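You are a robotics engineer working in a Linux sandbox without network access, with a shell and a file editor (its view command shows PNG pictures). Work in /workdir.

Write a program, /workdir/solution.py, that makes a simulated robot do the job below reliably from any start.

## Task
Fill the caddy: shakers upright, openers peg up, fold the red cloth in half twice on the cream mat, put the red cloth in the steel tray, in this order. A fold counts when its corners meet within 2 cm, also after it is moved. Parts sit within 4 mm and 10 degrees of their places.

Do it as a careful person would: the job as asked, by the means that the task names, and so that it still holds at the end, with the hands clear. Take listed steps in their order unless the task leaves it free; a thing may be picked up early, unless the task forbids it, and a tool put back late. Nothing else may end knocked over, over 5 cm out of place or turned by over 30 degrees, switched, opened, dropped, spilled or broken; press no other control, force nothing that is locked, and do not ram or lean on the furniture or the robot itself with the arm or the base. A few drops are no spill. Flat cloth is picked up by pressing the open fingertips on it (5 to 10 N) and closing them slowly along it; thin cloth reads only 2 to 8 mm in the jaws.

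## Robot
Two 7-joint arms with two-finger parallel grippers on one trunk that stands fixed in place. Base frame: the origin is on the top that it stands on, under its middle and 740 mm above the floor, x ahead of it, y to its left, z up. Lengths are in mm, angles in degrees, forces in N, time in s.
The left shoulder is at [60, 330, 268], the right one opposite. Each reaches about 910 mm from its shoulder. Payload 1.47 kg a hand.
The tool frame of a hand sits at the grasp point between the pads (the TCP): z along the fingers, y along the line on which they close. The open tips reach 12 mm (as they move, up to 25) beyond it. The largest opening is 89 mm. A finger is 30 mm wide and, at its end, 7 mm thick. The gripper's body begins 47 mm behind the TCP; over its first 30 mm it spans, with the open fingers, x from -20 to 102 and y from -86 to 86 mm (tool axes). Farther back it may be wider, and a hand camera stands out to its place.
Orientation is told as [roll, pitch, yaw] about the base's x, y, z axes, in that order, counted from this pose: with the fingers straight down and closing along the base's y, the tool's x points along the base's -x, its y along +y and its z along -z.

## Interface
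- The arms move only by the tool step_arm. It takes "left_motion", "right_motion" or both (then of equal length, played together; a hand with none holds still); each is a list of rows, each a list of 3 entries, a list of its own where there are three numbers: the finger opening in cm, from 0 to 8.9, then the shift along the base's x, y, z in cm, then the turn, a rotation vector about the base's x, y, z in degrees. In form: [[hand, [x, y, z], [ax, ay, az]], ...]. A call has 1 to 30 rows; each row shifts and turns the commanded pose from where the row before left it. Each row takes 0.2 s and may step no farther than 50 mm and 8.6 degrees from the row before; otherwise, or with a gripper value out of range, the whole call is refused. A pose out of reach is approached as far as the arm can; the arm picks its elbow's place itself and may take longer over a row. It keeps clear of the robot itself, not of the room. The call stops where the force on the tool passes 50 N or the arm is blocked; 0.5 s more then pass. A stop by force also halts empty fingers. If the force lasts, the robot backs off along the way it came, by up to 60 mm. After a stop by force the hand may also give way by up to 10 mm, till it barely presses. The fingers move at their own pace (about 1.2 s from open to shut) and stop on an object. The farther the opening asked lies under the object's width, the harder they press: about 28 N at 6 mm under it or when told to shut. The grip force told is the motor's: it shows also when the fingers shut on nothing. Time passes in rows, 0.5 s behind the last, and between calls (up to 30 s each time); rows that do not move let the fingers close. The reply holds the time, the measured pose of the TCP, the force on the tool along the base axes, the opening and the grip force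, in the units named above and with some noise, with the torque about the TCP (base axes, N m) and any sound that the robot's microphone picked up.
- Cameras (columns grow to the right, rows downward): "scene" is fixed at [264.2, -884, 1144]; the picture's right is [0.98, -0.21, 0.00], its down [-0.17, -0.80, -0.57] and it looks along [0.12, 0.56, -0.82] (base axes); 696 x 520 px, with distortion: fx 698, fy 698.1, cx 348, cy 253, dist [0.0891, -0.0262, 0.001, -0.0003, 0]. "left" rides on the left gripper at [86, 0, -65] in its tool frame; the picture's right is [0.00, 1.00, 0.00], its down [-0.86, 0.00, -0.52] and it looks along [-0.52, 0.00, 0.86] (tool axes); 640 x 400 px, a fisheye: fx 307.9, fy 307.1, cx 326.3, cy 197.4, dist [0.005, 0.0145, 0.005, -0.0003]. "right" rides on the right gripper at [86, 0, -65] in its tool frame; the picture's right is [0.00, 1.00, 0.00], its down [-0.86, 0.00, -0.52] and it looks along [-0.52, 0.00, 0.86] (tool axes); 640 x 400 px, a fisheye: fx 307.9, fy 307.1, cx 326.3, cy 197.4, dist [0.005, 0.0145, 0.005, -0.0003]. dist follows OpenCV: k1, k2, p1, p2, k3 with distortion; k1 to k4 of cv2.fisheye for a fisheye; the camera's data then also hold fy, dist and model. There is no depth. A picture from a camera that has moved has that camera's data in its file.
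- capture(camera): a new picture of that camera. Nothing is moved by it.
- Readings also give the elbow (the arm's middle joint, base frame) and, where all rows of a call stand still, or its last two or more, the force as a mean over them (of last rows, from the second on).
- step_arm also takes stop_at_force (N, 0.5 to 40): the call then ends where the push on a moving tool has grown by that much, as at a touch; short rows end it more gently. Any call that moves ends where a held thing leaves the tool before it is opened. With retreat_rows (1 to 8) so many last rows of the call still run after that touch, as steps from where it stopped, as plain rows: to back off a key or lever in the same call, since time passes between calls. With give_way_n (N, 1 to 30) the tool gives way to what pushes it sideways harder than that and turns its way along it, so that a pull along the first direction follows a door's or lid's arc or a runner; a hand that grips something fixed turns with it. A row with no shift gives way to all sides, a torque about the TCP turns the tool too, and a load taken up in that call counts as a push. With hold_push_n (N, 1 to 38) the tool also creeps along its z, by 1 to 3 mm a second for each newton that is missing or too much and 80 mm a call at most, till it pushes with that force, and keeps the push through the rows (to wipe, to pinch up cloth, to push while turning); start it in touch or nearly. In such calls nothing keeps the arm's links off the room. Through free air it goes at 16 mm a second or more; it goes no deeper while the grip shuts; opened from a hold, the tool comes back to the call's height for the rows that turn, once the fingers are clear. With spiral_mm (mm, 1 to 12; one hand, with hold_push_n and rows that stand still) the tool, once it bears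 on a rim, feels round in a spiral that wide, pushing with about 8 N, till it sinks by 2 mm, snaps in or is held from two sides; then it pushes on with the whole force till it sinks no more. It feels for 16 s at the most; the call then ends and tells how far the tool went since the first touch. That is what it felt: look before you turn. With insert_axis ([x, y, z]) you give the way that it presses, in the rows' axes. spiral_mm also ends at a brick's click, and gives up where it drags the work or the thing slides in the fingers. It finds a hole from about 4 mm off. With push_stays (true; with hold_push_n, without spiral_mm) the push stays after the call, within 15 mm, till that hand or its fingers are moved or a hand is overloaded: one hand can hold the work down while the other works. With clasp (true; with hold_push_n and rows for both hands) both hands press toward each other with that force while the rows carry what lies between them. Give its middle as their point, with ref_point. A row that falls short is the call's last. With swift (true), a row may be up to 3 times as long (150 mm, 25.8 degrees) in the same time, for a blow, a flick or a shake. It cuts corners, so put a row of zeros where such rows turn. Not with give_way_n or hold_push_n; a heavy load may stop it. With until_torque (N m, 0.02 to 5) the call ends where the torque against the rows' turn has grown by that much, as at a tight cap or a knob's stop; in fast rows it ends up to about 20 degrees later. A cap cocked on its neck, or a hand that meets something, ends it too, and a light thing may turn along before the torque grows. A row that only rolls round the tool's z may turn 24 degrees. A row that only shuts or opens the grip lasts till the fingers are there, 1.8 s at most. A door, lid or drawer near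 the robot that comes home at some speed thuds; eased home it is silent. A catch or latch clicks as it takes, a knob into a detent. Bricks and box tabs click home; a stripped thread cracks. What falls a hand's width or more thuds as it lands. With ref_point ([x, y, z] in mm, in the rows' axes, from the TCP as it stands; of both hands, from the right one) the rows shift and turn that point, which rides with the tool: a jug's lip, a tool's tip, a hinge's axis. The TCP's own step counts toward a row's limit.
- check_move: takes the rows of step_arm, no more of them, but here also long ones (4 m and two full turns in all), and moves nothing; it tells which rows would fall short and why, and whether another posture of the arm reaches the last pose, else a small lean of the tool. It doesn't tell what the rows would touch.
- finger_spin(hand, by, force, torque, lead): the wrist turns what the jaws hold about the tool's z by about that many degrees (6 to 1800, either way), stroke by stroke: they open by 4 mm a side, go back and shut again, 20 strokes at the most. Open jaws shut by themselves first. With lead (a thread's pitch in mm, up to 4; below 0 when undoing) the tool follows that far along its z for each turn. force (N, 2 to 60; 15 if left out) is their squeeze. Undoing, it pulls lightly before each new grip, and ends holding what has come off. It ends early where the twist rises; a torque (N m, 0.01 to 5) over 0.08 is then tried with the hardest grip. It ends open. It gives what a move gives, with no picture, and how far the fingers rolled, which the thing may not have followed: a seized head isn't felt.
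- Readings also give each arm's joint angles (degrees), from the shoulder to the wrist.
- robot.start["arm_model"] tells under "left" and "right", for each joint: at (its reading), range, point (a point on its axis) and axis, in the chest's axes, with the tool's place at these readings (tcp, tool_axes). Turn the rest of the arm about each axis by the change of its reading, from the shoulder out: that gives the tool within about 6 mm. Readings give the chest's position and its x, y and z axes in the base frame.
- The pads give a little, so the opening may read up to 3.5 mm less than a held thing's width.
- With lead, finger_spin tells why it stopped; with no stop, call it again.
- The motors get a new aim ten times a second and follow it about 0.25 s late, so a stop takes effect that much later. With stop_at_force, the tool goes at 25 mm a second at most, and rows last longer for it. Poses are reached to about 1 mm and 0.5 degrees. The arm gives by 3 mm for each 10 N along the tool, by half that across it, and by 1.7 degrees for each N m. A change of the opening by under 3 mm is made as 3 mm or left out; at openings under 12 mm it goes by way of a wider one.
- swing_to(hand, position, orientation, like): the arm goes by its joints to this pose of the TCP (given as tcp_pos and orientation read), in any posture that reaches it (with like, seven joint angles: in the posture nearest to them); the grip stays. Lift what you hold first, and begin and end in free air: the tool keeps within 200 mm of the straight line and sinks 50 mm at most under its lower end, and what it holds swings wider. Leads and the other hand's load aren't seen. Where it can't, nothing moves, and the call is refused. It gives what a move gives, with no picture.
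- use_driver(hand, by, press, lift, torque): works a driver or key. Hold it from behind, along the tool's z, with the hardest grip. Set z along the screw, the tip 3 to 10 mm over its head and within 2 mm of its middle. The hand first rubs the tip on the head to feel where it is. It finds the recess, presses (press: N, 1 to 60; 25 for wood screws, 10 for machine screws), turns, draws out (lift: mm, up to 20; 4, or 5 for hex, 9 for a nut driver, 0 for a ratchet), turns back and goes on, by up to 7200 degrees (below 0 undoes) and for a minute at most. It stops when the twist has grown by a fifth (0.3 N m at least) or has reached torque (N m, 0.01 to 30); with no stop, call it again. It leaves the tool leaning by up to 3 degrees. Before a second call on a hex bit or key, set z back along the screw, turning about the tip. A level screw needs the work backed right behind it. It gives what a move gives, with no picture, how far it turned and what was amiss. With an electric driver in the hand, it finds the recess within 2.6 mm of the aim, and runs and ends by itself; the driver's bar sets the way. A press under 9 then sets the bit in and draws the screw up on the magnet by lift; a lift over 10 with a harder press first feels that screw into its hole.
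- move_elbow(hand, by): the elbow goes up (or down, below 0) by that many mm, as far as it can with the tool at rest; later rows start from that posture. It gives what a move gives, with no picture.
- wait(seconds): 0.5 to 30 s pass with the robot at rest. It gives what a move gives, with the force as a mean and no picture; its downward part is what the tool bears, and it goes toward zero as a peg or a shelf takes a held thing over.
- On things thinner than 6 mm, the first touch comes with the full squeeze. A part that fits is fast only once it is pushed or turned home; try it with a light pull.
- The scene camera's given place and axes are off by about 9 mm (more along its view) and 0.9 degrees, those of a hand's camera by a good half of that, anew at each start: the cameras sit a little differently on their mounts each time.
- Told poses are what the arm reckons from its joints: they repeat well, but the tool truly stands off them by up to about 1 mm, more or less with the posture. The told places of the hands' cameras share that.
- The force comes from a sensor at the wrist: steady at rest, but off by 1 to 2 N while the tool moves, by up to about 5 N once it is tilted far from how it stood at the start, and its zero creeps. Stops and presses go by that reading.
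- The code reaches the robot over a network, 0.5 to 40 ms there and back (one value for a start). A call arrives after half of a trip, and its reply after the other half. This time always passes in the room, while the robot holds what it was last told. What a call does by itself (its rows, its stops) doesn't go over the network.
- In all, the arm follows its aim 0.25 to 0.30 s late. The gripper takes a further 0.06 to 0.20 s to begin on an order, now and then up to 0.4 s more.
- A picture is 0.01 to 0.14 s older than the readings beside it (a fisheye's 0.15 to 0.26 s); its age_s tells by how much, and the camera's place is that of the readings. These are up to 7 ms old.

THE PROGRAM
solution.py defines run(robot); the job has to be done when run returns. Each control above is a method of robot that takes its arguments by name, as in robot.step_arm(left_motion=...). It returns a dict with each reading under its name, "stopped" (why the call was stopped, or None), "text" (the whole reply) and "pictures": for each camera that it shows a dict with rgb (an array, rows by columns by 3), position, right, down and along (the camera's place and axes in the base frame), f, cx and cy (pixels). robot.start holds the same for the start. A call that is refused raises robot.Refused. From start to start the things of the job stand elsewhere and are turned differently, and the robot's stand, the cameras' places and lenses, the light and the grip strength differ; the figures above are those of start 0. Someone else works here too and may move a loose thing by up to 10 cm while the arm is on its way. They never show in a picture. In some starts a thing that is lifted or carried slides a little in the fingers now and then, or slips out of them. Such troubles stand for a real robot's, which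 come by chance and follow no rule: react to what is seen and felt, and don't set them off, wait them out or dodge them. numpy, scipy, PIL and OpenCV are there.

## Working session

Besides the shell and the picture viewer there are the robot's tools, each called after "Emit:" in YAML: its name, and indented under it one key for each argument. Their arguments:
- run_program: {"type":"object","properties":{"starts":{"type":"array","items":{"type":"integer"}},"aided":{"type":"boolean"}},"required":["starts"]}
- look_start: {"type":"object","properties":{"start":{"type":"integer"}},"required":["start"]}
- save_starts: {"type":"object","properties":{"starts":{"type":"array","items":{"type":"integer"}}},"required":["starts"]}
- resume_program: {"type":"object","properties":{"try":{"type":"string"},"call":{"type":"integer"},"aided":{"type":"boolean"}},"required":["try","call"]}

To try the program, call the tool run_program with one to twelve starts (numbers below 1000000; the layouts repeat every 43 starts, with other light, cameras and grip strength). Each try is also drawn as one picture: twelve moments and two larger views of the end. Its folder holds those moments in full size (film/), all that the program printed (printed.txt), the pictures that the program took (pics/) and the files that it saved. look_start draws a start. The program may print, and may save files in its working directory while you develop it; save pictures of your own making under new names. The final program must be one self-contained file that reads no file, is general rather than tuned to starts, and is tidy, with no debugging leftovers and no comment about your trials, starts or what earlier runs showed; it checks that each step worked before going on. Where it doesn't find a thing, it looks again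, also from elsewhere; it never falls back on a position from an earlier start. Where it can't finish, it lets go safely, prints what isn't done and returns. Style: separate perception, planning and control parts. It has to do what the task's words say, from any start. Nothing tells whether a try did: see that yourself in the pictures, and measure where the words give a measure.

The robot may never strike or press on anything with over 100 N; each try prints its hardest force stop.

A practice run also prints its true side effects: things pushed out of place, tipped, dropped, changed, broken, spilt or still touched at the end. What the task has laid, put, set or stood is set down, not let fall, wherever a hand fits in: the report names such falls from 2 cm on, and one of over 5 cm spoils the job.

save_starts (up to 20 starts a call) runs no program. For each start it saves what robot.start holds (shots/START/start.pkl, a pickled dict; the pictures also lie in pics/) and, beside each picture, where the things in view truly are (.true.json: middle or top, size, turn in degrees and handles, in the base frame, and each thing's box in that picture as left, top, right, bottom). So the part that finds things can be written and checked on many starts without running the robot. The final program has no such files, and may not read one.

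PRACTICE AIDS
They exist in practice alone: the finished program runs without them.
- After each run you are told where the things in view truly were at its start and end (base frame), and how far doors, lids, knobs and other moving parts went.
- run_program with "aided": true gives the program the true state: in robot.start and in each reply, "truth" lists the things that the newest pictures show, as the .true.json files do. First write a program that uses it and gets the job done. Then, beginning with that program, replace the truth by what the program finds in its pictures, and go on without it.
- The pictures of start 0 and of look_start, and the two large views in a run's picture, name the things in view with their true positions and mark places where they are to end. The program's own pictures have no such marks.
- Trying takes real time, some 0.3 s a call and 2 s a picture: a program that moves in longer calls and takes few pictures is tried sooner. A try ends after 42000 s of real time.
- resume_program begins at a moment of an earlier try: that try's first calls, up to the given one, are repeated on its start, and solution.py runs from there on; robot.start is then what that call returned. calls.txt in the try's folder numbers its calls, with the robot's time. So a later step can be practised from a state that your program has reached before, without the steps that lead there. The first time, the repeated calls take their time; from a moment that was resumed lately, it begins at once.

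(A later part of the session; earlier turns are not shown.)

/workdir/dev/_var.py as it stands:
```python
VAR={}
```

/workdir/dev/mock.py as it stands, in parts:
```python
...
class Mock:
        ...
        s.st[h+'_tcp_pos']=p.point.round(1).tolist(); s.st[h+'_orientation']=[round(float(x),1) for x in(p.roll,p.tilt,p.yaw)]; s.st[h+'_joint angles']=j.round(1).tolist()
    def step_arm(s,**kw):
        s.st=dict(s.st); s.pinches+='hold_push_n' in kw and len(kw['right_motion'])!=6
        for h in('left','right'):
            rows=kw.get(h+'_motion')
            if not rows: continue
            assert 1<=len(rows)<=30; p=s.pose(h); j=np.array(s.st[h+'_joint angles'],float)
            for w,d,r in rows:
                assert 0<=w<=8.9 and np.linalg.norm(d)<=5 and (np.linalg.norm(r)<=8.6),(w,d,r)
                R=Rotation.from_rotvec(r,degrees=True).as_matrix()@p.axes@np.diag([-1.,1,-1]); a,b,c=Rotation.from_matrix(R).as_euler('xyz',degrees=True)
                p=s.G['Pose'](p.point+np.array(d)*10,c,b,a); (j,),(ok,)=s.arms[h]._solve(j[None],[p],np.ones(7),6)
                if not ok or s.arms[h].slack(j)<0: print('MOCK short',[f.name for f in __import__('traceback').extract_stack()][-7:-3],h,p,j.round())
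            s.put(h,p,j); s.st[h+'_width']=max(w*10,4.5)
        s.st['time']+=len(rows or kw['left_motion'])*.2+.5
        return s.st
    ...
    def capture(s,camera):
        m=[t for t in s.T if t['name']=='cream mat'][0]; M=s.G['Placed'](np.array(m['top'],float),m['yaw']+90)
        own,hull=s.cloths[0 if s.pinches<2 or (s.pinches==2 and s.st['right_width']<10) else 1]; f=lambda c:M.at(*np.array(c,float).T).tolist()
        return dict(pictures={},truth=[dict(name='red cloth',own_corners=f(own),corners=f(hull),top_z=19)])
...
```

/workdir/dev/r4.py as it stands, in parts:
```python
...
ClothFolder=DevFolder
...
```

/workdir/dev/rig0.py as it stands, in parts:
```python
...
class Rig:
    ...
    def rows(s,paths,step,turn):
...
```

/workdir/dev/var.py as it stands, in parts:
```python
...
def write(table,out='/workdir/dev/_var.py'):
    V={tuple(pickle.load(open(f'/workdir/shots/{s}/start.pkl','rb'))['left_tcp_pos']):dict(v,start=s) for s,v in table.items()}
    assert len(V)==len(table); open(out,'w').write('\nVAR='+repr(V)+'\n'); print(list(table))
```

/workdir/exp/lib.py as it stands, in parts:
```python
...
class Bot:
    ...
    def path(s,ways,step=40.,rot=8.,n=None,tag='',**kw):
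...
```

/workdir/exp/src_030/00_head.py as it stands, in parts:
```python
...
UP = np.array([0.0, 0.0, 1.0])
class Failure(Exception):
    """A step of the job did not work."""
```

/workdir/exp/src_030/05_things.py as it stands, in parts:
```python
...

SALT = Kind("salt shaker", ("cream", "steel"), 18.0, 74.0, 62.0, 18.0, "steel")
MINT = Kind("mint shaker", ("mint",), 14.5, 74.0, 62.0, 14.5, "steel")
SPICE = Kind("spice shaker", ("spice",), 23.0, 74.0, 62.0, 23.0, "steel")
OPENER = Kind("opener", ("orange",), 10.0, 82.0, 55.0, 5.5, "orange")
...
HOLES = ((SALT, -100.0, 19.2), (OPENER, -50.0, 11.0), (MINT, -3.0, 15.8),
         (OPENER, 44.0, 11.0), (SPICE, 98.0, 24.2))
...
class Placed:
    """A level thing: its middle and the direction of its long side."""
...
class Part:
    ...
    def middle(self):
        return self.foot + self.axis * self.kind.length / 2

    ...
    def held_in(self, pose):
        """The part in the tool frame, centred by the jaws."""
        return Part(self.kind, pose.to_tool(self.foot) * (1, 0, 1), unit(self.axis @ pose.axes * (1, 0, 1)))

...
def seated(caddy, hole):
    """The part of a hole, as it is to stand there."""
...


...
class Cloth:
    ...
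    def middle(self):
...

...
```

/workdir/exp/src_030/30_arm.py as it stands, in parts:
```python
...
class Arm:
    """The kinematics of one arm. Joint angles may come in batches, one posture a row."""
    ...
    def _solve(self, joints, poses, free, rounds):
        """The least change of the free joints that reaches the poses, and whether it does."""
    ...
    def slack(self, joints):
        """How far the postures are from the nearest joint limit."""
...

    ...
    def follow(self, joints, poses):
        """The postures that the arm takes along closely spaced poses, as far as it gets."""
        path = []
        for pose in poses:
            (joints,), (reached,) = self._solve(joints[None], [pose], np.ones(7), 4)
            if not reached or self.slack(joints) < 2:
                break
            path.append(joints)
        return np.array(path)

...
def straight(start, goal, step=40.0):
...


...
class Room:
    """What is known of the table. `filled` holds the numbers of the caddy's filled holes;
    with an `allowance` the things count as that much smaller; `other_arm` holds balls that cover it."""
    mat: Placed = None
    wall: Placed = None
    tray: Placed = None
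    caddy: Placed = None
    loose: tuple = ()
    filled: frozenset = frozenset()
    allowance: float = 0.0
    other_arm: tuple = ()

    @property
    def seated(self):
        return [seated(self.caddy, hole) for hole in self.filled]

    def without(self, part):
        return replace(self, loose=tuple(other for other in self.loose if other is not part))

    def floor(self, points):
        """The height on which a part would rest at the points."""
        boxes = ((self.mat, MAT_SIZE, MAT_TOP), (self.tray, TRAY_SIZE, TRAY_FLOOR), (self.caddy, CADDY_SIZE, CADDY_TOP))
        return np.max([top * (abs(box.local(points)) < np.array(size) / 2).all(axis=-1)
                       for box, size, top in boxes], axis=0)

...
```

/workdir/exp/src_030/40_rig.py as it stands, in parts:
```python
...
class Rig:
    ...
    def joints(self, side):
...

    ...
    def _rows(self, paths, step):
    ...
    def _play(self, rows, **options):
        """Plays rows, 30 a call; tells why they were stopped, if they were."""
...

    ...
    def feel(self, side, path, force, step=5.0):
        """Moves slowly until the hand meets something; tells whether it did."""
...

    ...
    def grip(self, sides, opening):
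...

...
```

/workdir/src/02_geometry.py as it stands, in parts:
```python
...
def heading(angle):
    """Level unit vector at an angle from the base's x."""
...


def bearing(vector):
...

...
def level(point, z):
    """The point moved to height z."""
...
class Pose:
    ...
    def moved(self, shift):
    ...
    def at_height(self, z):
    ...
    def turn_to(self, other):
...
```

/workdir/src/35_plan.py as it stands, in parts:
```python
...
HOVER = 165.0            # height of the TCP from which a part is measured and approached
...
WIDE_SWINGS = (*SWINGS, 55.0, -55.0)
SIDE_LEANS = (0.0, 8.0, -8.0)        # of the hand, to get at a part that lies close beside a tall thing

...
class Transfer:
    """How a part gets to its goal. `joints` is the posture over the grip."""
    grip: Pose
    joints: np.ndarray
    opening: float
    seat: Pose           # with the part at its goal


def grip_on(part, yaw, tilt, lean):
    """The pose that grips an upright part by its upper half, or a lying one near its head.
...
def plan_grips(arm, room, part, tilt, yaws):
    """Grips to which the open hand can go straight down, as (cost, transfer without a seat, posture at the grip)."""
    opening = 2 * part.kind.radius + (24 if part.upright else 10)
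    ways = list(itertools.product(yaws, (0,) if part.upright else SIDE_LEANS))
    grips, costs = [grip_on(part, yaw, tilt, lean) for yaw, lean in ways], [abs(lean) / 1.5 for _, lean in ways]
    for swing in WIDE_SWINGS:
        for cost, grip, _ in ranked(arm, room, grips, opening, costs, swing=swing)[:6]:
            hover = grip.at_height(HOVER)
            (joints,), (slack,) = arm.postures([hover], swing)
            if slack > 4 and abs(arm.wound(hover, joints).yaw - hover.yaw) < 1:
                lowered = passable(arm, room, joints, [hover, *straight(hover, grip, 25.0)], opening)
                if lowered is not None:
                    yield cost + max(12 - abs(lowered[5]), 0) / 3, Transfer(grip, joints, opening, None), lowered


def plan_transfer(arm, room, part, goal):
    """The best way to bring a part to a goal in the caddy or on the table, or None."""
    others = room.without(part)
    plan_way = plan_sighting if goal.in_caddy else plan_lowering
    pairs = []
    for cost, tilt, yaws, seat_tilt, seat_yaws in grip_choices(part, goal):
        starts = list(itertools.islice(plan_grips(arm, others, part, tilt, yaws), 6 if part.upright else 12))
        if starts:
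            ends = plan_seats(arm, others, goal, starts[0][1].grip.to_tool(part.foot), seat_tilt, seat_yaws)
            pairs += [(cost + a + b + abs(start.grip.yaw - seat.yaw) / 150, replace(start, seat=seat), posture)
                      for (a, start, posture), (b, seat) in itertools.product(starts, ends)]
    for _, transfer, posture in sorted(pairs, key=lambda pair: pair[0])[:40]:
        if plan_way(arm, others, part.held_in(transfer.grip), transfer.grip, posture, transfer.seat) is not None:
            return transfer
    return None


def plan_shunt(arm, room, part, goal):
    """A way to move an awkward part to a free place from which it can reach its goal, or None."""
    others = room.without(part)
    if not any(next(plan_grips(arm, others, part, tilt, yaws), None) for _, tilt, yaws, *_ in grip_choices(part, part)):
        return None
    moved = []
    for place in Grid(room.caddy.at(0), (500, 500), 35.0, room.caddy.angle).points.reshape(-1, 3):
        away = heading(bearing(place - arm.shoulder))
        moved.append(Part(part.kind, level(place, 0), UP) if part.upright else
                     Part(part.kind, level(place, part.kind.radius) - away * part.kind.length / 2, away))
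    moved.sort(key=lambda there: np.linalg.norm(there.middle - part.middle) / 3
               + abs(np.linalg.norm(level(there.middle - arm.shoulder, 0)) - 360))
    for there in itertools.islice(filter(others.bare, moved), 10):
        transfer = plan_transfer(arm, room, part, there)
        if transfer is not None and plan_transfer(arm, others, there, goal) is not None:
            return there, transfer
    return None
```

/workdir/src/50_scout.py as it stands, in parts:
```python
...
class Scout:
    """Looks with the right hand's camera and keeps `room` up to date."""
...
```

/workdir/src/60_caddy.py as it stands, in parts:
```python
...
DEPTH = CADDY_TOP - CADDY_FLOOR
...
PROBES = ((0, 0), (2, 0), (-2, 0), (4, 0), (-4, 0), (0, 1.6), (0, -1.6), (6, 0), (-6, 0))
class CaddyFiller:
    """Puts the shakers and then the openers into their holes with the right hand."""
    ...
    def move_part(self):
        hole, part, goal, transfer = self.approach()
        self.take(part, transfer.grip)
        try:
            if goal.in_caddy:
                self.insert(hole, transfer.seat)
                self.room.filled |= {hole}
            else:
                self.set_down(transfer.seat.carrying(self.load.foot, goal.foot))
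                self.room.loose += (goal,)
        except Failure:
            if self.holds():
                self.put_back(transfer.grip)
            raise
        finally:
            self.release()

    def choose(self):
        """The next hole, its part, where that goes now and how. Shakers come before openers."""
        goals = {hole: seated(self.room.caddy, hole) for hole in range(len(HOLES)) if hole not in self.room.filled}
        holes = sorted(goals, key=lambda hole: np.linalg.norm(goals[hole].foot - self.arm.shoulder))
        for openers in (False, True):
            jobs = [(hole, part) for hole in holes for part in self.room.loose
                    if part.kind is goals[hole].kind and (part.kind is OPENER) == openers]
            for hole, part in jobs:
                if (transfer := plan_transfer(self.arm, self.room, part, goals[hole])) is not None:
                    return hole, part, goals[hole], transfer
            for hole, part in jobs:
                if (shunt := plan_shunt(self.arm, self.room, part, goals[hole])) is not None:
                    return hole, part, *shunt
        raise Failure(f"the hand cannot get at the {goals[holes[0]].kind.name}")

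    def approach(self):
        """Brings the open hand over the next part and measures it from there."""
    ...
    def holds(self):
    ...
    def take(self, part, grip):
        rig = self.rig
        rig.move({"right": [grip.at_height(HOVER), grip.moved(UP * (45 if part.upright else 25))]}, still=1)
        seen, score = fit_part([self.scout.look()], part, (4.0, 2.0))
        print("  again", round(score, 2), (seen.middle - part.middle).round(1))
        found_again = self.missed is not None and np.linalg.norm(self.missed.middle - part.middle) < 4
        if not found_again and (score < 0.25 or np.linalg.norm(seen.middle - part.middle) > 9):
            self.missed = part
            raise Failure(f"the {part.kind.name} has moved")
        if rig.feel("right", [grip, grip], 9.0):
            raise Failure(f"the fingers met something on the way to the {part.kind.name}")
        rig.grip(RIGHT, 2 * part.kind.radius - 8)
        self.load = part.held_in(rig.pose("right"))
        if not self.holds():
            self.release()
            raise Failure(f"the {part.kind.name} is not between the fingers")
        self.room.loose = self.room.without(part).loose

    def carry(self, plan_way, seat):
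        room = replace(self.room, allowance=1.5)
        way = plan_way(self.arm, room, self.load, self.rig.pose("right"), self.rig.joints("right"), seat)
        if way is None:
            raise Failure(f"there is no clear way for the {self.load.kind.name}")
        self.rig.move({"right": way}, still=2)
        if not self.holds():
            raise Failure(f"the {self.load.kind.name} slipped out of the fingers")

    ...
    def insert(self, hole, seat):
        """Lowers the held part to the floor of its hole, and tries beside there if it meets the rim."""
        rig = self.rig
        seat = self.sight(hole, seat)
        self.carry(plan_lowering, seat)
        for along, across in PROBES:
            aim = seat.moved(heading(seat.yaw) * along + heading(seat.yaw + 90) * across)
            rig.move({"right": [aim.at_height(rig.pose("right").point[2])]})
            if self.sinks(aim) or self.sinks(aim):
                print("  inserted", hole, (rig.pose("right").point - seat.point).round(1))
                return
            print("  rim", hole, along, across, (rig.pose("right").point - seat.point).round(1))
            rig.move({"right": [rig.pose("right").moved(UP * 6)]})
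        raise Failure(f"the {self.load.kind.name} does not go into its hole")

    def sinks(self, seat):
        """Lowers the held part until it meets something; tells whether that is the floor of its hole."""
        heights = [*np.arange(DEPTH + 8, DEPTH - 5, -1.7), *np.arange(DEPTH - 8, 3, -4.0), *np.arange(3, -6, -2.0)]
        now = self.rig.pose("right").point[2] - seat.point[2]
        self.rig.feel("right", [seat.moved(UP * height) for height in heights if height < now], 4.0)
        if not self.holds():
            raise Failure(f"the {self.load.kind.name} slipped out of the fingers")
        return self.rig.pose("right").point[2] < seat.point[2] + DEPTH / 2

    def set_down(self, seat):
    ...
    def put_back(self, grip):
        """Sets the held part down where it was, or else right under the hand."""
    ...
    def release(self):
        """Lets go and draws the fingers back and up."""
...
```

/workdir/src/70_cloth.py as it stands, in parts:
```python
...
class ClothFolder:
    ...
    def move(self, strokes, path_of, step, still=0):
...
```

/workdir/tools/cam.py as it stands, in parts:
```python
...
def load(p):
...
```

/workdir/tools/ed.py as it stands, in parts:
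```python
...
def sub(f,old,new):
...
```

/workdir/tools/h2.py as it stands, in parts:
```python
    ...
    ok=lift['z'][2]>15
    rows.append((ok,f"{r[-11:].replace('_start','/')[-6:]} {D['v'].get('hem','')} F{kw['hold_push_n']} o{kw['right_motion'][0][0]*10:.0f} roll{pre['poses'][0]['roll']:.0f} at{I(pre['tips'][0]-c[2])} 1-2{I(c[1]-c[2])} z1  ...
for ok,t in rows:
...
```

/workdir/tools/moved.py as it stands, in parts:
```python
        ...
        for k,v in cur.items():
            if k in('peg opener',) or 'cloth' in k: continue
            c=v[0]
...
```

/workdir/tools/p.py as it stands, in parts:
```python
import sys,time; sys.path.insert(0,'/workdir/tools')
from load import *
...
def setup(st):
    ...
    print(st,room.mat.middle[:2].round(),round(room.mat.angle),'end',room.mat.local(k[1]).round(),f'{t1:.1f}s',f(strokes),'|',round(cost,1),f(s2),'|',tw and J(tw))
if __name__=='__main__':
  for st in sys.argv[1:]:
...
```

```bash
cd /workdir; cat dev/r4.py dev/spy.py dev/var.py dev/build.sh src/90_run.py; cat src/02_geometry.py | sed -n 1,72p; python3 - <<'E'
import pickle
s=pickle.load(open('shots/37/start.pkl','rb')); print(s['arm_model']['right']['range'])
E
```

```text
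class DevFolder(ClothFolder):
    S=[]
    def __init__(self,rig,scout):
        super().__init__(rig,scout); pickle.dump((scout.mount, scout.table), open('mount.pkl','wb'))
    def truth(self):
        t=[t for t in SPY.truth if t['name']=='red cloth']
        return t[0] if t else None
    def record(self,tag,**values):
        room,rig=self.room,self.rig; t=self.truth(); e=dict(tag=tag,n=SPY.n,w=[rig.width(s) for s in SIDES],tips=[room.mat.local(rig.pose(s).to_base(UP*25)) for s in SIDES],poses=[vars(rig.pose(s)) for s in SIDES],time=rig.state['time'],
            mat=vars(room.mat),tray=vars(room.tray),seen_cloth=self.cloth and self.cloth.corners,**{k:(vars(v) if isinstance(v,Placed) else v) for k,v in values.items()})
        if t:
            o=np.array(t['own_corners'],float); e.update(c=room.mat.local(o),z=o[:,2],t=t,hull=room.mat.local(np.array(t['corners'],float)))
            print('  TRUE',tag,np.c_[e['c'],e['z']].round().astype(int).tolist(),'top',t['top_z'])
        self.S.append(e); pickle.dump(dict(v=VARIANT,S=self.S),open('stages.pkl','wb'))
    def measure(self,folds):
        r=super().measure(folds); self.record(f'm{folds}'); return r
    def note(self,tag,**values):
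        second=any(e['tag']=='m1' for e in self.S)
        if tag in('lift','laid','pat') and SPY.truth: self.scout.shoot()
        self.record(tag,**values)
        if tag=='lift' and second and VARIANT.get('stop'): raise SystemExit
ClothFolder=DevFolder
_real=run
def run(robot):
    global VARIANT
    VARIANT=v=VAR.get(tuple(robot.start['left_tcp_pos']),{}); print(v)
    for k,x in v.items():
        if k=='ir': HEM_HOLDS['right']=tuple((x,*h[1:]) for h in HEM_HOLDS['right'])
        elif k=='cl': CREASE_INSETS['left']=x
        elif k=='stop': pass
        elif k=='il': HEM_HOLDS['left']=tuple((min(x,h[0]),*h[1:]) for h in HEM_HOLDS['left'])
        elif k=='hem': globals()['HEM_PINCH']=Pinch(*x)
        elif k=='corner': globals()['CORNER_PINCH']=Pinch(x[0]+8,x[2],x[0],x[1])
        elif k=='nocaddy':
            def parts(self,pictures):
                room=self.room; room.caddy=find_caddy(pictures); room.loose=tuple(p for kind in (SALT,MINT,SPICE) for p in find_parts(pictures,kind,room.floor)[:1])
            CaddyFiller.fill=parts
        elif k!='start': assert k in globals(); globals()[k]=x
    _real(robot)


import sys, time, pickle, traceback
class Spy:
    """Development only: logs every call and keeps the truth away from the program."""
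    def __init__(s, robot):
        s._r=robot; s.start=robot.start; s.Refused=robot.Refused; s.n=0; s.truth=robot.start.get('truth') or []; s.log=[]; s.last=robot.start
    def __getattr__(s, name):
        f=getattr(s._r,name)
        def call(**kw):
            t=time.time(); s.n+=1
            opts={k:(np.round(v,2).tolist() if isinstance(v,(list,float)) else v) for k,v in kw.items() if not k.endswith('_motion')}
            try: r=f(**kw)
            except s.Refused as e:
                print(f'#{s.n} {name} REFUSED {e}'); raise
            s.log.append((s.n,name,kw,{k:v for k,v in r.items() if k!='pictures'}))
            if name=='capture':
                s.truth=r.get('truth') or s.truth; print(f'#{s.n} capture {kw["camera"]}')
                for t in r.get('truth') or []:
                    if t['name']=='red cloth' and SHOW_CLOTH: print('   CLOTH',np.array(t['own_corners']).astype(int).tolist(),'top',t['top_z'])
            elif name=='check_move': print(f'#{s.n} check', {k:v for k,v in r.items() if k not in('pictures','truth')})
            else:
                s.last=r; hs=[h for h in('left','right') if h+'_motion' in kw or kw.get('hand')==h] or ['right']
                rows=len(kw.get(hs[0]+'_motion',[])); note=[l for l in r['text'].split('\n') if l and not l.startswith(('left_','right_','time','chest','left joints','right joints','stopped'))]
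                print(f"#{s.n} [{r['time']:.1f}] {name}{rows or ''} {opts or ''} "+' | '.join(f"{h[0]} p{r[h+'_tcp_pos']} o{r[h+'_orientation']} F{r[h+'_wrist_force']} w{r[h+'_width']} g{r[h+'_finger_force']} j{np.round(r[h+'_joint angles']).astype(int).tolist()}" for h in hs)+f" ({time.time()-t:.0f}s)"+(f" STOP {r['stopped'][:75]}" if r['stopped'] else '')+(f" NOTE {note}" if note else ''))
            return r
        return call
SHOW_CLOTH=False
_run=run
def run(robot):
    global SPY
    out=sys.stdout; sys.stdout=open('out.txt','w',buffering=1); SPY=Spy(robot)
    try: _run(SPY)
    except BaseException: traceback.print_exc(file=sys.stdout); print("!! "+traceback.format_exc().strip().split("\n")[-1])
    finally:
        pickle.dump(SPY.log,open('log.pkl','wb')); sys.stdout.close(); sys.stdout=out
        print(''.join(l for l in open('out.txt') if l.startswith(('Done','Not done','!','Trying','Looking','The hands','A part','A look','  rim')))[:500])
import pickle,sys
def write(table,out='/workdir/dev/_var.py'):
    V={tuple(pickle.load(open(f'/workdir/shots/{s}/start.pkl','rb'))['left_tcp_pos']):dict(v,start=s) for s,v in table.items()}
    assert len(V)==len(table); open(out,'w').write('\nVAR='+repr(V)+'\n'); print(list(table))
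#!/bin/bash
cd /workdir; cat src/*.py dev/r4.py dev/_var.py dev/spy.py > solution.py; python3 -c "import ast;ast.parse(open('solution.py').read())"


# ---------------------------------------------------------------- the job

def attempt(what, step, *arguments):
    """Does a step of the job and tells whether it worked; if not, prints what is left undone."""
    try:
        step(*arguments)
    except Failure as failure:
        print(f"Not done: {what}, because {failure}.")
        return False
    return True


def run(robot):
    rig = Rig(robot)
    scout = Scout(rig)
    try:
        pictures = scout.survey()
    except Failure as failure:
        print(f"Not done: the whole job, because {failure}.")
        return
    folder = ClothFolder(rig, scout)
    filled = attempt("filling the caddy", CaddyFiller(rig, scout).fill, pictures)
    folded = attempt("folding the cloth and putting it in the tray", folder.fold_twice)
    if folded and attempt("putting the cloth in the tray", folder.put_in_tray) and filled:
        print("Done: the caddy is filled and the cloth lies folded in the tray.")


# ---------------------------------------------------------------- geometry

def heading(angle):
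    """Level unit vector at an angle from the base's x."""
    return np.array([np.cos(np.radians(angle)), np.sin(np.radians(angle)), 0.0])


def bearing(vector):
    return np.degrees(np.arctan2(vector[1], vector[0]))


def unit(vector):
    return vector / np.linalg.norm(vector, axis=-1, keepdims=True)


def level(point, z):
    """The point moved to height z."""
    return np.array([point[0], point[1], z], float)


def ring(middle, radius, count):
    return middle + radius * np.array([heading(360 * k / count) for k in range(count)])


def wrap(angle):
    return (angle + 180.0) % 360.0 - 180.0


@dataclass(frozen=True)
class Pose:
    """A pose of the tool. With a positive tilt the camera's side of the hand is raised."""
    point: np.ndarray
    yaw: float
    tilt: float = 0.0
    roll: float = 0.0

    @property
    def axes(self):
        turn = Rotation.from_euler("xyz", [self.roll, self.tilt, self.yaw], degrees=True)
        return turn.as_matrix() @ np.diag([-1.0, 1.0, -1.0])

    def moved(self, shift):
        return replace(self, point=self.point + shift)

    def at_height(self, z):
        return replace(self, point=level(self.point, z))

    def carrying(self, tool_point, place):
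        """The same orientation, with a point of the tool frame at the given place."""
        return replace(self, point=place - self.axes @ tool_point)

    def turned(self, turn, pivot):
        """The pose turned about a point by a rotation vector of the base frame."""
        rotation = Rotation.from_rotvec(turn, degrees=True)
        angles = rotation * Rotation.from_euler("xyz", [self.roll, self.tilt, self.yaw], degrees=True)
        roll, tilt, yaw = angles.as_euler("xyz", degrees=True)
        return Pose(pivot + rotation.apply(self.point - pivot), self.yaw + wrap(yaw - self.yaw), tilt, roll)

    def to_base(self, tool_points):
        return tool_points @ self.axes.T + self.point

    def to_tool(self, points):
        return (points - self.point) @ self.axes

    def towards(self, other, share):
        ends = [(p.point, p.yaw, p.tilt, p.roll) for p in (self, other)]
        return Pose(*(a + share * (b - a) for a, b in zip(*ends)))

    def turn_to(self, other):
        return Rotation.from_matrix(other.axes @ self.axes.T).as_rotvec(degrees=True)
[[-175.0, 175.0], [-116.0, 118.0], [-175.0, 175.0], [-3.0, 181.0], [-175.0, 175.0], [-95.0, 178.0], [-175.0, 175.0]]
```

```bash
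cd /workdir; cat tools/ed.py; python3 - <<'E'
import sys; sys.path.insert(0,'tools')
from ed import sub
sub('src/35_plan.py','''    seat: Pose           # with the part at its goal
''','''    seat: Pose = None    # with the part at its goal
    cost: float = 0.0
''')
sub('src/35_plan.py','''Transfer(grip, joints, opening, None), lowered''','''Transfer(grip, joints, opening), lowered''')
sub('src/35_plan.py','''    for _, transfer, posture in sorted(pairs, key=lambda pair: pair[0])[:40]:
        if plan_way(arm, others, part.held_in(transfer.grip), transfer.grip, posture, transfer.seat) is not None:
            return transfer''','''    for cost, transfer, posture in sorted(pairs, key=lambda pair: pair[0])[:40]:
        if plan_way(arm, others, part.held_in(transfer.grip), transfer.grip, posture, transfer.seat) is not None:
            return replace(transfer, cost=cost)''')
E
cat > tools/cp.py <<'E'
# caddy planner from the true places: cp.py STARTS
import sys,time; sys.path.insert(0,'/workdir/tools')
from load import *
import load,p,types
KIND={'salt shaker':SALT,'mint shaker':MINT,'spice shaker':SPICE,'peg opener':OPENER}
def things(st):
    t=json.load(open(glob.glob(f'shots/{st}/**/*scene*.true.json',recursive=True)[0])); return t['things']
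def room_of(st,flip=0):
    start,room,cloth,c=p.setup(st); loose=[]
    for t in things(st):
        if t['name'] in KIND:
            k=KIND[t['name']]; m=np.array(t['centre'],float)
            if t['tilt']<45: loose.append(Part(k,level(m,0),UP))
            else:
                ax=heading(t['yaw']+90+180*flip); loose.append(Part(k,level(m,k.radius)-ax*k.length/2,ax))
    return start,replace(room,loose=tuple(loose),filled=frozenset())
def filler(start,room):
    f=CaddyFiller.__new__(CaddyFiller); f.room=room; f.arm=Arm(start,'right'); return f
def play(start,room,steps=9):
    f=filler(start,room); out=[]
    for _ in range(steps):
        if len(room.filled)==5: break
        t=time.time()
        try: hole,part,goal,tr=f.choose()
        except Failure as e: out.append('FAIL '+str(e)+str([q.middle[:2].round() for q in room.loose])); break
        room.loose=room.without(part).loose
        if goal.in_caddy: room.filled|={hole}
        else: room.loose+=(goal,)
        out.append(f"{hole if goal.in_caddy else 'shunt'}:{tr.cost:.1f}"+(f"r{tr.grip.roll:.0f}" if abs(tr.grip.roll)>.5 else '')+(f"({time.time()-t:.0f}s)" if time.time()-t>4 else ''))
    return ' '.join(out)
if __name__=='__main__':
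  for st in sys.argv[1:]:
    if '=' in st: exec(st,load.G); continue
    start,room=room_of(int(st),0); print(st,play(start,room),flush=True)
E
export OMP_NUM_THREADS=1 OPENBLAS_NUM_THREADS=1; (python3 tools/cp.py $(seq 0 21) > /tmp/c1 & python3 tools/cp.py $(seq 22 42) > /tmp/c2; wait); cat /tmp/c1 /tmp/c2; cat tools/p.py | head -30
```

```text
import os
def sub(f,old,new):
    f=next(p for p in (f'/workdir/src/{f}',f'/workdir/src/{f}.py',f'/workdir/{f}',f) if os.path.isfile(p))
    s=open(f).read(); assert s.count(old)==1,(f,s.count(old),old[:60]); open(f,'w').write(s.replace(old,new))
0 0:5.1 2:3.1 4:2.0 1:6.6 3:6.3
1 0:3.7 2:1.5 4:4.3 1:9.9 3:8.4
2 0:4.3 2:2.1 4:0.1 1:8.7 3:6.9
3 0:4.5 2:2.0 4:0.1 1:7.1 3:6.7
4 0:0.1 2:0.1 4:2.0 1:6.8 3:7.1
5 0:6.4 2:2.6 4:0.8 1:9.3 3:6.7
6 4:4.4 2:2.3 0:4.0 3:8.2(4s) 1:6.5
7 0:0.1 2:0.3 4:0.0 1:5.4 3:5.8
8 0:3.6 2:2.8 4:0.1 1:8.2 3:7.7
9 0:0.4 2:3.2 4:0.1 1:6.2 3:5.6
10 0:0.5 2:0.1 4:0.1 1:6.9 3:6.9
11 0:3.2 2:1.2 4:2.2 1:7.8 3:6.3
12 0:3.8 2:1.7 4:0.1 1:6.9 3:5.9
13 0:0.1 2:1.9 4:0.1 1:5.9 3:5.2
14 0:5.4 2:2.8 4:2.9 1:7.9 3:7.1
15 0:5.2 2:2.5 4:0.1 1:6.7 3:8.4
16 0:4.7 2:3.8 4:1.1 1:8.4 3:6.5
17 0:5.4 2:2.0 4:3.3 1:8.5 3:8.3
18 0:5.0 2:2.4 4:0.5 1:9.7 3:6.8
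19 0:0.9 2:4.2 4:0.1 1:6.2 3:5.6
20 0:2.7 2:0.0 4:0.6 1:6.5 shunt:5.7(6s) 3:5.8
21 0:6.6 2:3.3 4:1.1 1:8.7 3:7.3
22 4:3.0 2:4.2 0:1.7 3:11.1(5s) 1:6.6
23 4:1.5 2:1.2 0:0.4 3:8.6 1:6.2
24 0:0.1 2:3.6 4:0.1 1:5.7 3:5.1
25 0:3.9 2:1.0 4:0.1 1:8.8 3:5.2
26 0:4.3 2:4.3 4:0.0 1:6.1 3:6.7
27 0:1.1 2:0.2 4:0.0 1:5.4 3:6.3
28 0:2.0 2:0.1 4:0.1 1:7.5 3:6.6
29 4:3.1 2:1.7 0:5.0 3:8.9(4s) 1:6.0
30 0:3.3 2:5.3 4:0.1 1:8.0 3:6.5
31 0:3.0 2:3.7 4:0.1 1:14.1r9 3:7.1
32 0:4.7 2:1.2 4:0.1 1:7.3 3:7.2
33 0:5.0 2:2.1 4:0.2 1:7.7 3:7.2
34 4:0.2 2:2.9 0:1.0 3:8.4 1:6.7
35 0:5.1 2:4.1 4:1.2 1:8.6 3:9.0
36 0:0.1 2:1.0 4:0.1 1:5.6 3:4.8
37 0:4.0 2:1.9 4:0.1 1:7.7 3:6.9
38 0:3.3 2:1.2 4:2.9 1:7.0 3:8.2
39 4:3.7 2:2.8 0:4.0 3:8.3(5s) 1:9.5
40 0:4.7 2:0.6 4:4.4 1:6.6 3:6.1
41 0:3.7 2:4.2 4:1.5 1:7.7 3:7.9
42 0:3.7 2:3.3 4:0.6 1:7.2 3:8.2
import sys,time; sys.path.insert(0,'/workdir/tools')
from load import *
import load
def setup(st):
    start=pickle.load(open(f'shots/{st}/start.pkl','rb')); T={}
    for f in glob.glob(f'shots/{st}/**/*.true.json',recursive=True)+glob.glob(f'shots/{st+43}/**/*.true.json',recursive=True):
        t=json.load(open(f)); T.update({x['name']:x for x in (t if isinstance(t,list) else t['things'])})
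    mat=Placed(level(T['cream mat']['top'],0),T['cream mat']['yaw']+90); mat=replace(mat,angle=wrap(2*mat.angle)/2)
    T.setdefault('steel tray',dict(centre=mat.at(205,-295),yaw=mat.angle)); T.setdefault('stall caddy',dict(centre=mat.at(-80,-365),yaw=mat.angle))
    tray=Placed(level(T['steel tray']['centre'],0),mat.angle+wrap(2*(T['steel tray']['yaw']-mat.angle))/2)
    cn=[n for n in T if 'caddy' in n][0]; c=T[cn]
    caddy=Placed(level(c.get('centre',c.get('top')),CADDY_TOP),c['yaw'])
    room=Room(mat=mat,tray=tray,wall=Placed(mat.at(365),mat.angle),caddy=caddy,filled=frozenset(range(5)))
    o=np.array(T['red cloth']['own_corners'],float)[[1,2,3,0]]*(1,1,0)
    return start,room,Cloth(o),c
def check(st):
    start,room,cloth,c=setup(st); arms={s:Arm(start,s) for s in SIDES}; t=time.time()
    G=load.G; strokes,mid=plan_first_fold(arms,room,cloth); t1=time.time()-t; half=Cloth(Placed(mid,room.mat.angle).corners((191,283))); packet=Cloth(Placed(mid+heading(room.mat.angle+90)*70,room.mat.angle).corners((191,141))); c1=0
    if strokes is None: print(st,'NONE'); return
    s2,cost=plan_second_fold(arms,room,half); tw=plan_tow(arms['right'],room,packet); k=packet.corners
    J=lambda x:str(x.joints[[1,2,6]].round().astype(int).tolist()).replace(' ','')
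    f=lambda s:' '.join(J(x) for x in s.values())
    print(st,room.mat.middle[:2].round(),round(room.mat.angle),'end',room.mat.local(k[1]).round(),f'{t1:.1f}s',f(strokes),'|',round(cost,1),f(s2),'|',tw and J(tw))
if __name__=='__main__':
  for st in sys.argv[1:]:
    if '=' in st: exec(st,load.G); print(st)
    else: check(int(st))
```

```bash
cd /workdir; cat > /tmp/a.py <<'E'
import sys; sys.path.insert(0,'/workdir/tools')
from cp import *
start,room=room_of(37)
part=Part(MINT,np.array([318.3,-178.5,14.5]),heading(38+180))
room=replace(room,loose=(part,),filled=frozenset([0,1,3,4]),caddy=Placed(np.array([306,-356.,32]),-7.5))
arm=Arm(start,'right')
t=plan_transfer(arm,room,part,seated(room.caddy,2)); print(t.cost,t.grip,t.joints.round(),t.seat)
print(arm.follow(t.joints,straight(t.grip.at_height(HOVER),t.grip,25.)).round())
s=plan_shunt(arm,room,part,seated(room.caddy,2)); print(s[0],s[1].cost,s[1].grip,s[1].joints.round())
t=plan_transfer(arm,room.without(part),s[0],seated(room.caddy,2)); print(t.cost)
# real postures at grips
import re,collections
J=[]
for f in glob.glob('/workdir/runs/03[0234]_*/log.pkl')+glob.glob('/workdir/runs/02*/log.pkl'):
    if '034_start37' in f: continue
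    for n,name,kw,r in pickle.load(open(f,'rb')):
        if name=='step_arm' and 'right_motion' in kw and r['right_finger_force']>15 and r['right_width']>12: J.append(r['right_joint angles'])
J=np.array(J); print(len(J),np.percentile(J[:,3],[50,90,99,100]),np.percentile(abs(J[:,6]),[50,90,99,100]),np.percentile(abs(J[:,5]),[0,1,10]))
E
python3 /tmp/a.py; grep -h -B6 "fell short\|no clear way" runs/034_start3[36]/out.txt | cut -c1-190
```

```text
20.9328485932077 Pose(point=array([ 281.84412522, -210.17913758,   32.42378298]), yaw=np.float64(35.86435435731346), tilt=np.float64(-14.850643900548006), roll=np.float64(8.278363450302255)) [ -5. -60.  25. 171.  41.  63. 135.] Pose(point=array([ 297.58291142, -372.87063172,   54.23124594]), yaw=np.float64(252.5), tilt=75, roll=0.0)
[[ -4. -58.  27. 174.  44.  58. 133.]
 [ -3. -54.  29. 176.  48.  52. 131.]
 [ -1. -48.  31. 177.  52.  45. 129.]
 [  0. -41.  33. 178.  58.  38. 125.]
 [  2. -31.  34. 178.  65.  29. 119.]
 [  4. -20.  34. 176.  75.  20. 110.]]
Part(kind=Kind(name='mint shaker', colours=('mint',), radius=14.5, length=74.0, body=62.0, head_radius=14.5, head_colour='steel'), foot=array([ 364.00131487, -205.65153114,   14.5       ]), axis=array([0.925457  , 0.37885266, 0.        ])) 5.091908739207859 Pose(point=array([ 284.80954297, -204.6656127 ,   26.61862134]), yaw=np.float64(37.99999999999997), tilt=0, roll=0.0) [  4. -44.  25. 161.  20.  62. 154.]
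6.2921065253090775
840 [141.    161.42  169.222 171.7  ] [  9.95  165.41  172.222 172.9  ] [19.9   22.441 35.3  ]
#69 [143.8] step_arm6  r p[375.8, -171.6, 69.0] o[0.0, -25.0, 175.0] F[0.1, -0.3, 0.0] w18.0 g16.5 j[13, 11, 8, 132, 10, 61, 19] (8s)
#70 [147.6] step_arm15 {'stop_at_force': 4.0} r p[375.1, -173.0, 31.1] o[0.0, -25.0, 175.0] F[-0.4, -0.3, 1.4] w18.0 g16.5 j[13, 16, 8, 133, 10, 55, 18] (14s) STOP stopped in row 15 (right h
#71 [148.3] step_arm1  r p[375.3, -172.7, 32.2] o[0.0, -24.9, 175.0] F[-0.3, -0.5, 0.3] w18.0 g16.1 j[13, 16, 8, 133, 10, 55, 18] (3s)
#72 [149.5] step_arm1  r p[375.2, -172.7, 32.1] o[0.0, -24.9, 175.0] F[-0.3, -0.6, 0.6] w29.1 g0.1 j[13, 16, 8, 133, 10, 55, 18] (3s)
#73 [150.3] step_arm1  r p[385.8, -174.5, 54.9] o[0.0, -24.9, 175.0] F[-0.1, 0.2, 0.0] w29.1 g0.0 j[12, 14, 8, 130, 10, 59, 18] (2s)
#74 [151.6] step_arm4  r p[386.3, -173.9, 165.6] o[-0.1, -24.8, 175.0] F[0.3, 0.0, 1.0] w29.1 g0.0 j[12, 2, 8, 124, 10, 77, 20] (4s)
Looking again, because there is no clear way for the opener.
--
#90 [183.1] step_arm1  r p[569.8, -323.2, 95.7] o[0.1, 65.0, -44.4] F[0.2, -0.4, -0.8] w18.0 g21.7 j[-23, 72, 23, 42, 17, 121, -139] (3s)
#91 [187.2] step_arm17 {'stop_at_force': 4.0} r p[570.3, -324.5, 56.8] o[0.1, 65.1, -44.0] F[0.1, 0.2, 0.2] w18.0 g21.9 j[-22, 79, 22, 36, 15, 121, -140] (14s) STOP stopped in row 17 (right 
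  inserted 3 [ 0.  -0.6 -0.7]
#92 [188.0] step_arm1  r p[570.3, -324.8, 57.7] o[0.0, 65.0, -44.1] F[-0.1, 0.1, -0.4] w18.0 g21.8 j[-22, 78, 22, 37, 15, 121, -140] (3s)
#93 [189.1] step_arm1  r p[570.2, -324.8, 57.7] o[0.0, 65.0, -44.1] F[0.1, 0.1, -0.6] w29.2 g0.2 j[-22, 78, 22, 37, 15, 121, -140] (4s)
#94 [189.9] step_arm1  r p[574.6, -329.1, 60.7] o[0.0, 65.0, -44.1] F[0.1, 0.2, -1.1] w29.2 g0.0 j[-20, 84, 23, 25, 15, 126, -138] (3s) NOTE ['right hand out of reach, approached as far as t
Looking again, because the right hand fell short of its goal.
```

```bash
cd /workdir; python3 - <<'E'
import sys; sys.path.insert(0,'tools')
from ed import sub
sub('src/30_arm.py','''        path = []
        for pose in poses:
            (joints,), (reached,) = self._solve(joints[None], [pose], np.ones(7), 4)
            if not reached or self.slack(joints) < 2:''','''        path, least = [], min(2.0, self.slack(joints) - 1.5)
        for pose in poses:
            (joints,), (reached,) = self._solve(joints[None], [pose], np.ones(7), 4)
            if not reached or self.slack(joints) < least:''')
sub('src/30_arm.py','''with an `allowance` the things count as that much smaller; `other_arm` holds balls that cover it."""''',
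'''with an `allowance` the things count as that much smaller; `other_arm` holds balls that cover it;
    `shunned` holds the grips that have failed."""''')
sub('src/30_arm.py','''    other_arm: tuple = ()
''','''    other_arm: tuple = ()
    shunned: tuple = ()
''')
sub('src/30_arm.py','''    def floor(self, points):''','''    def failures(self, grip):
        """How often a grip like this one has failed."""
        return sum(np.linalg.norm(grip.point - other.point) < 25 and np.linalg.norm(grip.turn_to(other)) < 20
                   for other in self.shunned)

    def floor(self, points):''')
sub('src/35_plan.py','''    grips, costs = [grip_on(part, yaw, tilt, lean) for yaw, lean in ways], [abs(lean) / 1.5 for _, lean in ways]
''','''    grips = [grip_on(part, yaw, tilt, lean) for yaw, lean in ways]
    costs = [abs(lean) / 1.5 + 4 * room.failures(grip) for grip, (_, lean) in zip(grips, ways)]
''')
sub('src/35_plan.py','''                    yield cost + max(12 - abs(lowered[5]), 0) / 3, Transfer(grip, joints, opening), lowered''',
'''                    strain = max(12 - abs(lowered[5]), 0) / 3 + max(9 - arm.slack(lowered), 0)
                    yield cost + strain, Transfer(grip, joints, opening), lowered''')
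sub('src/35_plan.py','''SIDE_LEANS =''','''EASY = 11.0              # the cost of a transfer beyond which another way is looked for
SIDE_LEANS =''')
sub('src/35_plan.py','''    """A way to move an awkward part to a free place from which it can reach its goal, or None."""''',
'''    """A free place from which an awkward part can reach its goal, and the transfer there; or None.
    That transfer's cost stands for both ways."""''')
sub('src/35_plan.py','''    for there in itertools.islice(filter(others.bare, moved), 10):
        transfer = plan_transfer(arm, room, part, there)
        if transfer is not None and plan_transfer(arm, others, there, goal) is not None:
            return there, transfer
    return None''','''    shunts = []
    for there in itertools.islice(filter(others.bare, moved), 10):
        transfer = plan_transfer(arm, room, part, there)
        if transfer is not None and (onward := plan_transfer(arm, others, there, goal)) is not None:
            shunts.append((there, replace(transfer, cost=max(transfer.cost, onward.cost) + 3)))
            if shunts[-1][1].cost < EASY + 3 or len(shunts) == 3:
                break
    return min(shunts, key=lambda shunt: shunt[1].cost, default=None)''')
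sub('src/60_caddy.py','''            for hole, part in jobs:
                if (transfer := plan_transfer(self.arm, self.room, part, goals[hole])) is not None:
                    return hole, part, goals[hole], transfer
            for hole, part in jobs:
                if (shunt := plan_shunt(self.arm, self.room, part, goals[hole])) is not None:
                    return hole, part, *shunt
''','''            plans = []
            for hole, part in jobs:
                if (transfer := plan_transfer(self.arm, self.room, part, goals[hole])) is not None:
                    plans.append((hole, part, goals[hole], transfer))
                    if transfer.cost < EASY:
                        return plans[-1]
            for hole, part in jobs:
                if (shunt := plan_shunt(self.arm, self.room, part, goals[hole])) is not None:
                    plans.append((hole, part, *shunt))
                    break
            if plans:
                return min(plans, key=lambda plan: plan[3].cost)
''')
sub('src/60_caddy.py','''        hole, part, goal, transfer = self.approach()
        self.take(part, transfer.grip)
        try:
            if goal.in_caddy:''','''        hole, part, goal, transfer = self.approach()
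        try:
            self.take(part, transfer.grip)
            if goal.in_caddy:''')
sub('src/60_caddy.py','''        except Failure:
            if self.holds():
                self.put_back(transfer.grip)
            raise
        finally:
            self.release()
''','''        except Failure:
            self.room.shunned += (transfer.grip,)
            if self.holds():
                self.put_back(transfer.grip)
            raise
        finally:
            if self.load is not None:
                self.release()
''')
sub('src/60_caddy.py','''            raise Failure(f"the fingers met something on the way to the {part.kind.name}")
''','''            raise Failure(f"the fingers met something on the way to the {part.kind.name}")
        if np.linalg.norm(rig.pose("right").point - grip.point) > 4:
            raise Failure(f"the hand does not get to the {part.kind.name}")
''')
sub('src/60_caddy.py','''        if not self.holds():
            self.release()
            raise Failure(f"the {part.kind.name} is not between the fingers")''','''        if not self.holds():
            raise Failure(f"the {part.kind.name} is not between the fingers")''')
sub('src/60_caddy.py','''        self.rig.move({"right": way}, still=2)''','''        self.rig.move({"right": way}, step=30.0, still=2)''')
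sub('src/60_caddy.py','''        for along, across in PROBES:
            aim = seat.moved(heading(seat.yaw) * along + heading(seat.yaw + 90) * across)
            rig.move({"right": [aim.at_height(rig.pose("right").point[2])]})
            if self.sinks(aim) or self.sinks(aim):
                print("  inserted", hole, (rig.pose("right").point - seat.point).round(1))
                return
            print("  rim", hole, along, across, (rig.pose("right").point - seat.point).round(1))
            rig.move({"right": [rig.pose("right").moved(UP * 6)]})
        raise Failure(f"the {self.load.kind.name} does not go into its hole")
''','''        if self.sinks(seat) or self.sinks(seat):
            print("  inserted", hole, (rig.pose("right").point - seat.point).round(1))
            return
        seat = self.felt_seat(seat)
        for along, across in PROBES:
            aim = seat.moved(heading(seat.yaw) * along + heading(seat.yaw + 90) * across)
            raised = rig.pose("right").moved(UP * 6)
            rig.move({"right": [raised, aim.at_height(raised.point[2])]})
            if self.sinks(aim):
                print("  inserted", hole, (rig.pose("right").point - seat.point).round(1))
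                return
            print("  rim", hole, along, across, (rig.pose("right").point - seat.point).round(1))
        rig.move({"right": [rig.pose("right").moved(UP * (DEPTH + 8))]}, step=20.0)
        raise Failure(f"the {self.load.kind.name} does not go into its hole")

    def felt_seat(self, seat):
        """The seat by the feel of the caddy's top beside the hole: the part may have slid down in the fingers."""
        above = self.rig.pose("right").moved(UP * (DEPTH + 8))
        beside = above.moved(heading(seat.yaw + 90) * 5)
        self.rig.move({"right": [above, beside]}, step=20.0)
        self.rig.feel("right", [beside.at_height(seat.point[2] + DEPTH - 4)], 4.0, step=2.0)
        slide = UP * (self.rig.pose("right").point[2] - DEPTH - seat.point[2])
        print("  rim slide", slide[2].round(1))
        self.load = replace(self.load, foot=self.load.foot - slide @ seat.axes)
        return seat.moved(slide)
''')
E
sed -n 18,36p src/60_caddy.py
```

```text
    def fill(self, pictures):
        """Fills the caddy, going by the pictures until something turns out to be elsewhere."""
        for attempt in range(14):
            try:
                if attempt:
                    self.rig.rise("right", HOVER)
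                    self.scout.find_parts_anew()
                else:
                    self.scout.find_parts(pictures)
                while len(self.room.filled) < len(HOLES):
                    self.move_part()
                self.scout.check_caddy()
                if len(self.room.filled) == len(HOLES):
                    return
                print("A part is not in its hole: looking for it.")
            except Failure as failure:
                print(f"Looking again, because {failure}.")
        raise Failure("not every part got into its hole")
```

```bash
cd /workdir; python3 - <<'E'
import sys; sys.path.insert(0,'tools'); sys.path.insert(0,'dev')
from ed import sub
sub('src/60_caddy.py','''                while len(self.room.filled) < len(HOLES):
                    self.move_part()
''','''                for _ in range(2 * len(HOLES)):
                    if len(self.room.filled) < len(HOLES):
                        self.move_part()
''')
sub('src/60_caddy.py','''        if self.sinks(seat) or self.sinks(seat):''','''        if self.sinks(seat):''')
sub('src/60_caddy.py','''        now = self.rig.pose("right").point[2] - seat.point[2]
        self.rig.feel("right", [seat.moved(UP * height) for height in heights if height < now], 4.0)
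        if not self.holds():
            raise Failure(f"the {self.load.kind.name} slipped out of the fingers")
        return self.rig.pose("right").point[2] < seat.point[2] + DEPTH / 2
''','''        for _ in range(2):
            now = self.rig.pose("right").point[2] - seat.point[2]
            self.rig.feel("right", [seat.moved(UP * height) for height in heights if height < now], 4.0)
            if not self.holds():
                raise Failure(f"the {self.load.kind.name} slipped out of the fingers")
            if self.rig.pose("right").point[2] < seat.point[2] + DEPTH / 2:
                return True
        return False
''')
sub('dev/r4.py','''        elif k=='stop': pass
''','''        elif k=='stop': pass
        elif k=='nocloth':
            def skip(self): raise Failure('skipped')
            ClothFolder.fold_twice=skip
        elif k=='drop': dropper(x)
''')
sub('dev/r4.py','''_real=run
''','''def dropper(seed):
    """Practice only: lets each part go once during its carry, to try the recovery."""
    rng=np.random.default_rng(seed); done=set(); real=CaddyFiller.carry; anew=Scout.find_parts_anew
    def carry(self,plan_way,seat):
        key=len(self.room.filled); rig=self.rig
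        if key in done or key==4: return real(self,plan_way,seat)
        way=plan_way(self.arm,replace(self.room,allowance=1.5),self.load,rig.pose('right'),rig.joints('right'),seat)
        if way is None: return real(self,plan_way,seat)
        done.add(key); rows=rig._rows({'right':way},30.0)['right']; at=min(int(rng.integers(2,8)),len(rows)-1); rows=rows[:at+3]
        rig.opening['right']=2*self.load.kind.radius+4
        for r in rows[at:]: r[0]=rig.opening['right']/10
        print('DROP',self.load.kind.name,'row',at); rig._play({'right':rows}); raise Failure('dropped on purpose')
    def find_parts_anew(self):
        try: anew(self)
        finally:
            T=SPY.known
            print('  TRUTH',[(t['name'][:5],np.round(t['centre']).astype(int).tolist(),round(t['tilt']),round(t['yaw'])) for t in T.values() if 'shaker' in t['name'] or 'opener' in t['name'] or 'caddy' in t['name']])
            print('  LOOSE',[(p.kind.name[:5],p.middle.round().astype(int).tolist(),'up' if p.upright else round(bearing(p.axis))) for p in self.room.loose],sorted(self.room.filled))
    CaddyFiller.carry=carry; Scout.find_parts_anew=find_parts_anew
_real=run
''')
sub('dev/spy.py','''s.log=[]; s.last=robot.start''','''s.log=[]; s.last=robot.start; s.known={}''')
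sub('dev/spy.py','''                for t in r.get('truth') or []:
''','''                for t in r.get('truth') or []:
                    s.known[t.get('id',t['name'])]=t
''')
import var; var.write({s:dict(drop=s,nocloth=1) for s in (0,5,7,12,14,22,24,31,37,39,42,21)})
E
python3 - <<'E'
import json,glob
t=json.load(open(glob.glob('/workdir/shots/5/**/*scene*.true.json',recursive=True)[0]))
print([x for x in t['things'] if 'opener' in x['name']])
E
dev/build.sh
```

```text
[0, 5, 7, 12, 14, 22, 24, 31, 37, 39, 42, 21]
[{'name': 'peg opener', 'centre': [213.0, -218.0, 9.0], 'size': [20.0, 20.0, 82.0], 'yaw': -86.0, 'tilt': 90, 'foot_top_z': [-4.0, 22.0], 'box': [193, 312, 253, 343]}, {'name': 'peg opener', 'centre': [383.0, -227.0, 9.0], 'size': [20.0, 20.0, 82.0], 'yaw': -86.0, 'tilt': 90, 'foot_top_z': [-4.0, 22.0], 'box': [314, 281, 368, 309]}]
```

```bash
cd /workdir; python3 - <<'E'
import sys; sys.path.insert(0,'tools')
from ed import sub
sub('dev/spy.py','''                    s.known[t.get('id',t['name'])]=t
''','''                    same=[u for u in r['truth'] if u['name']==t['name']]
                    if 'opener' not in t['name'] or len(same)==2: s.known[t['name']+str(same.index(t))]=t
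''')
E
dev/build.sh
```

```text
(no output)
```

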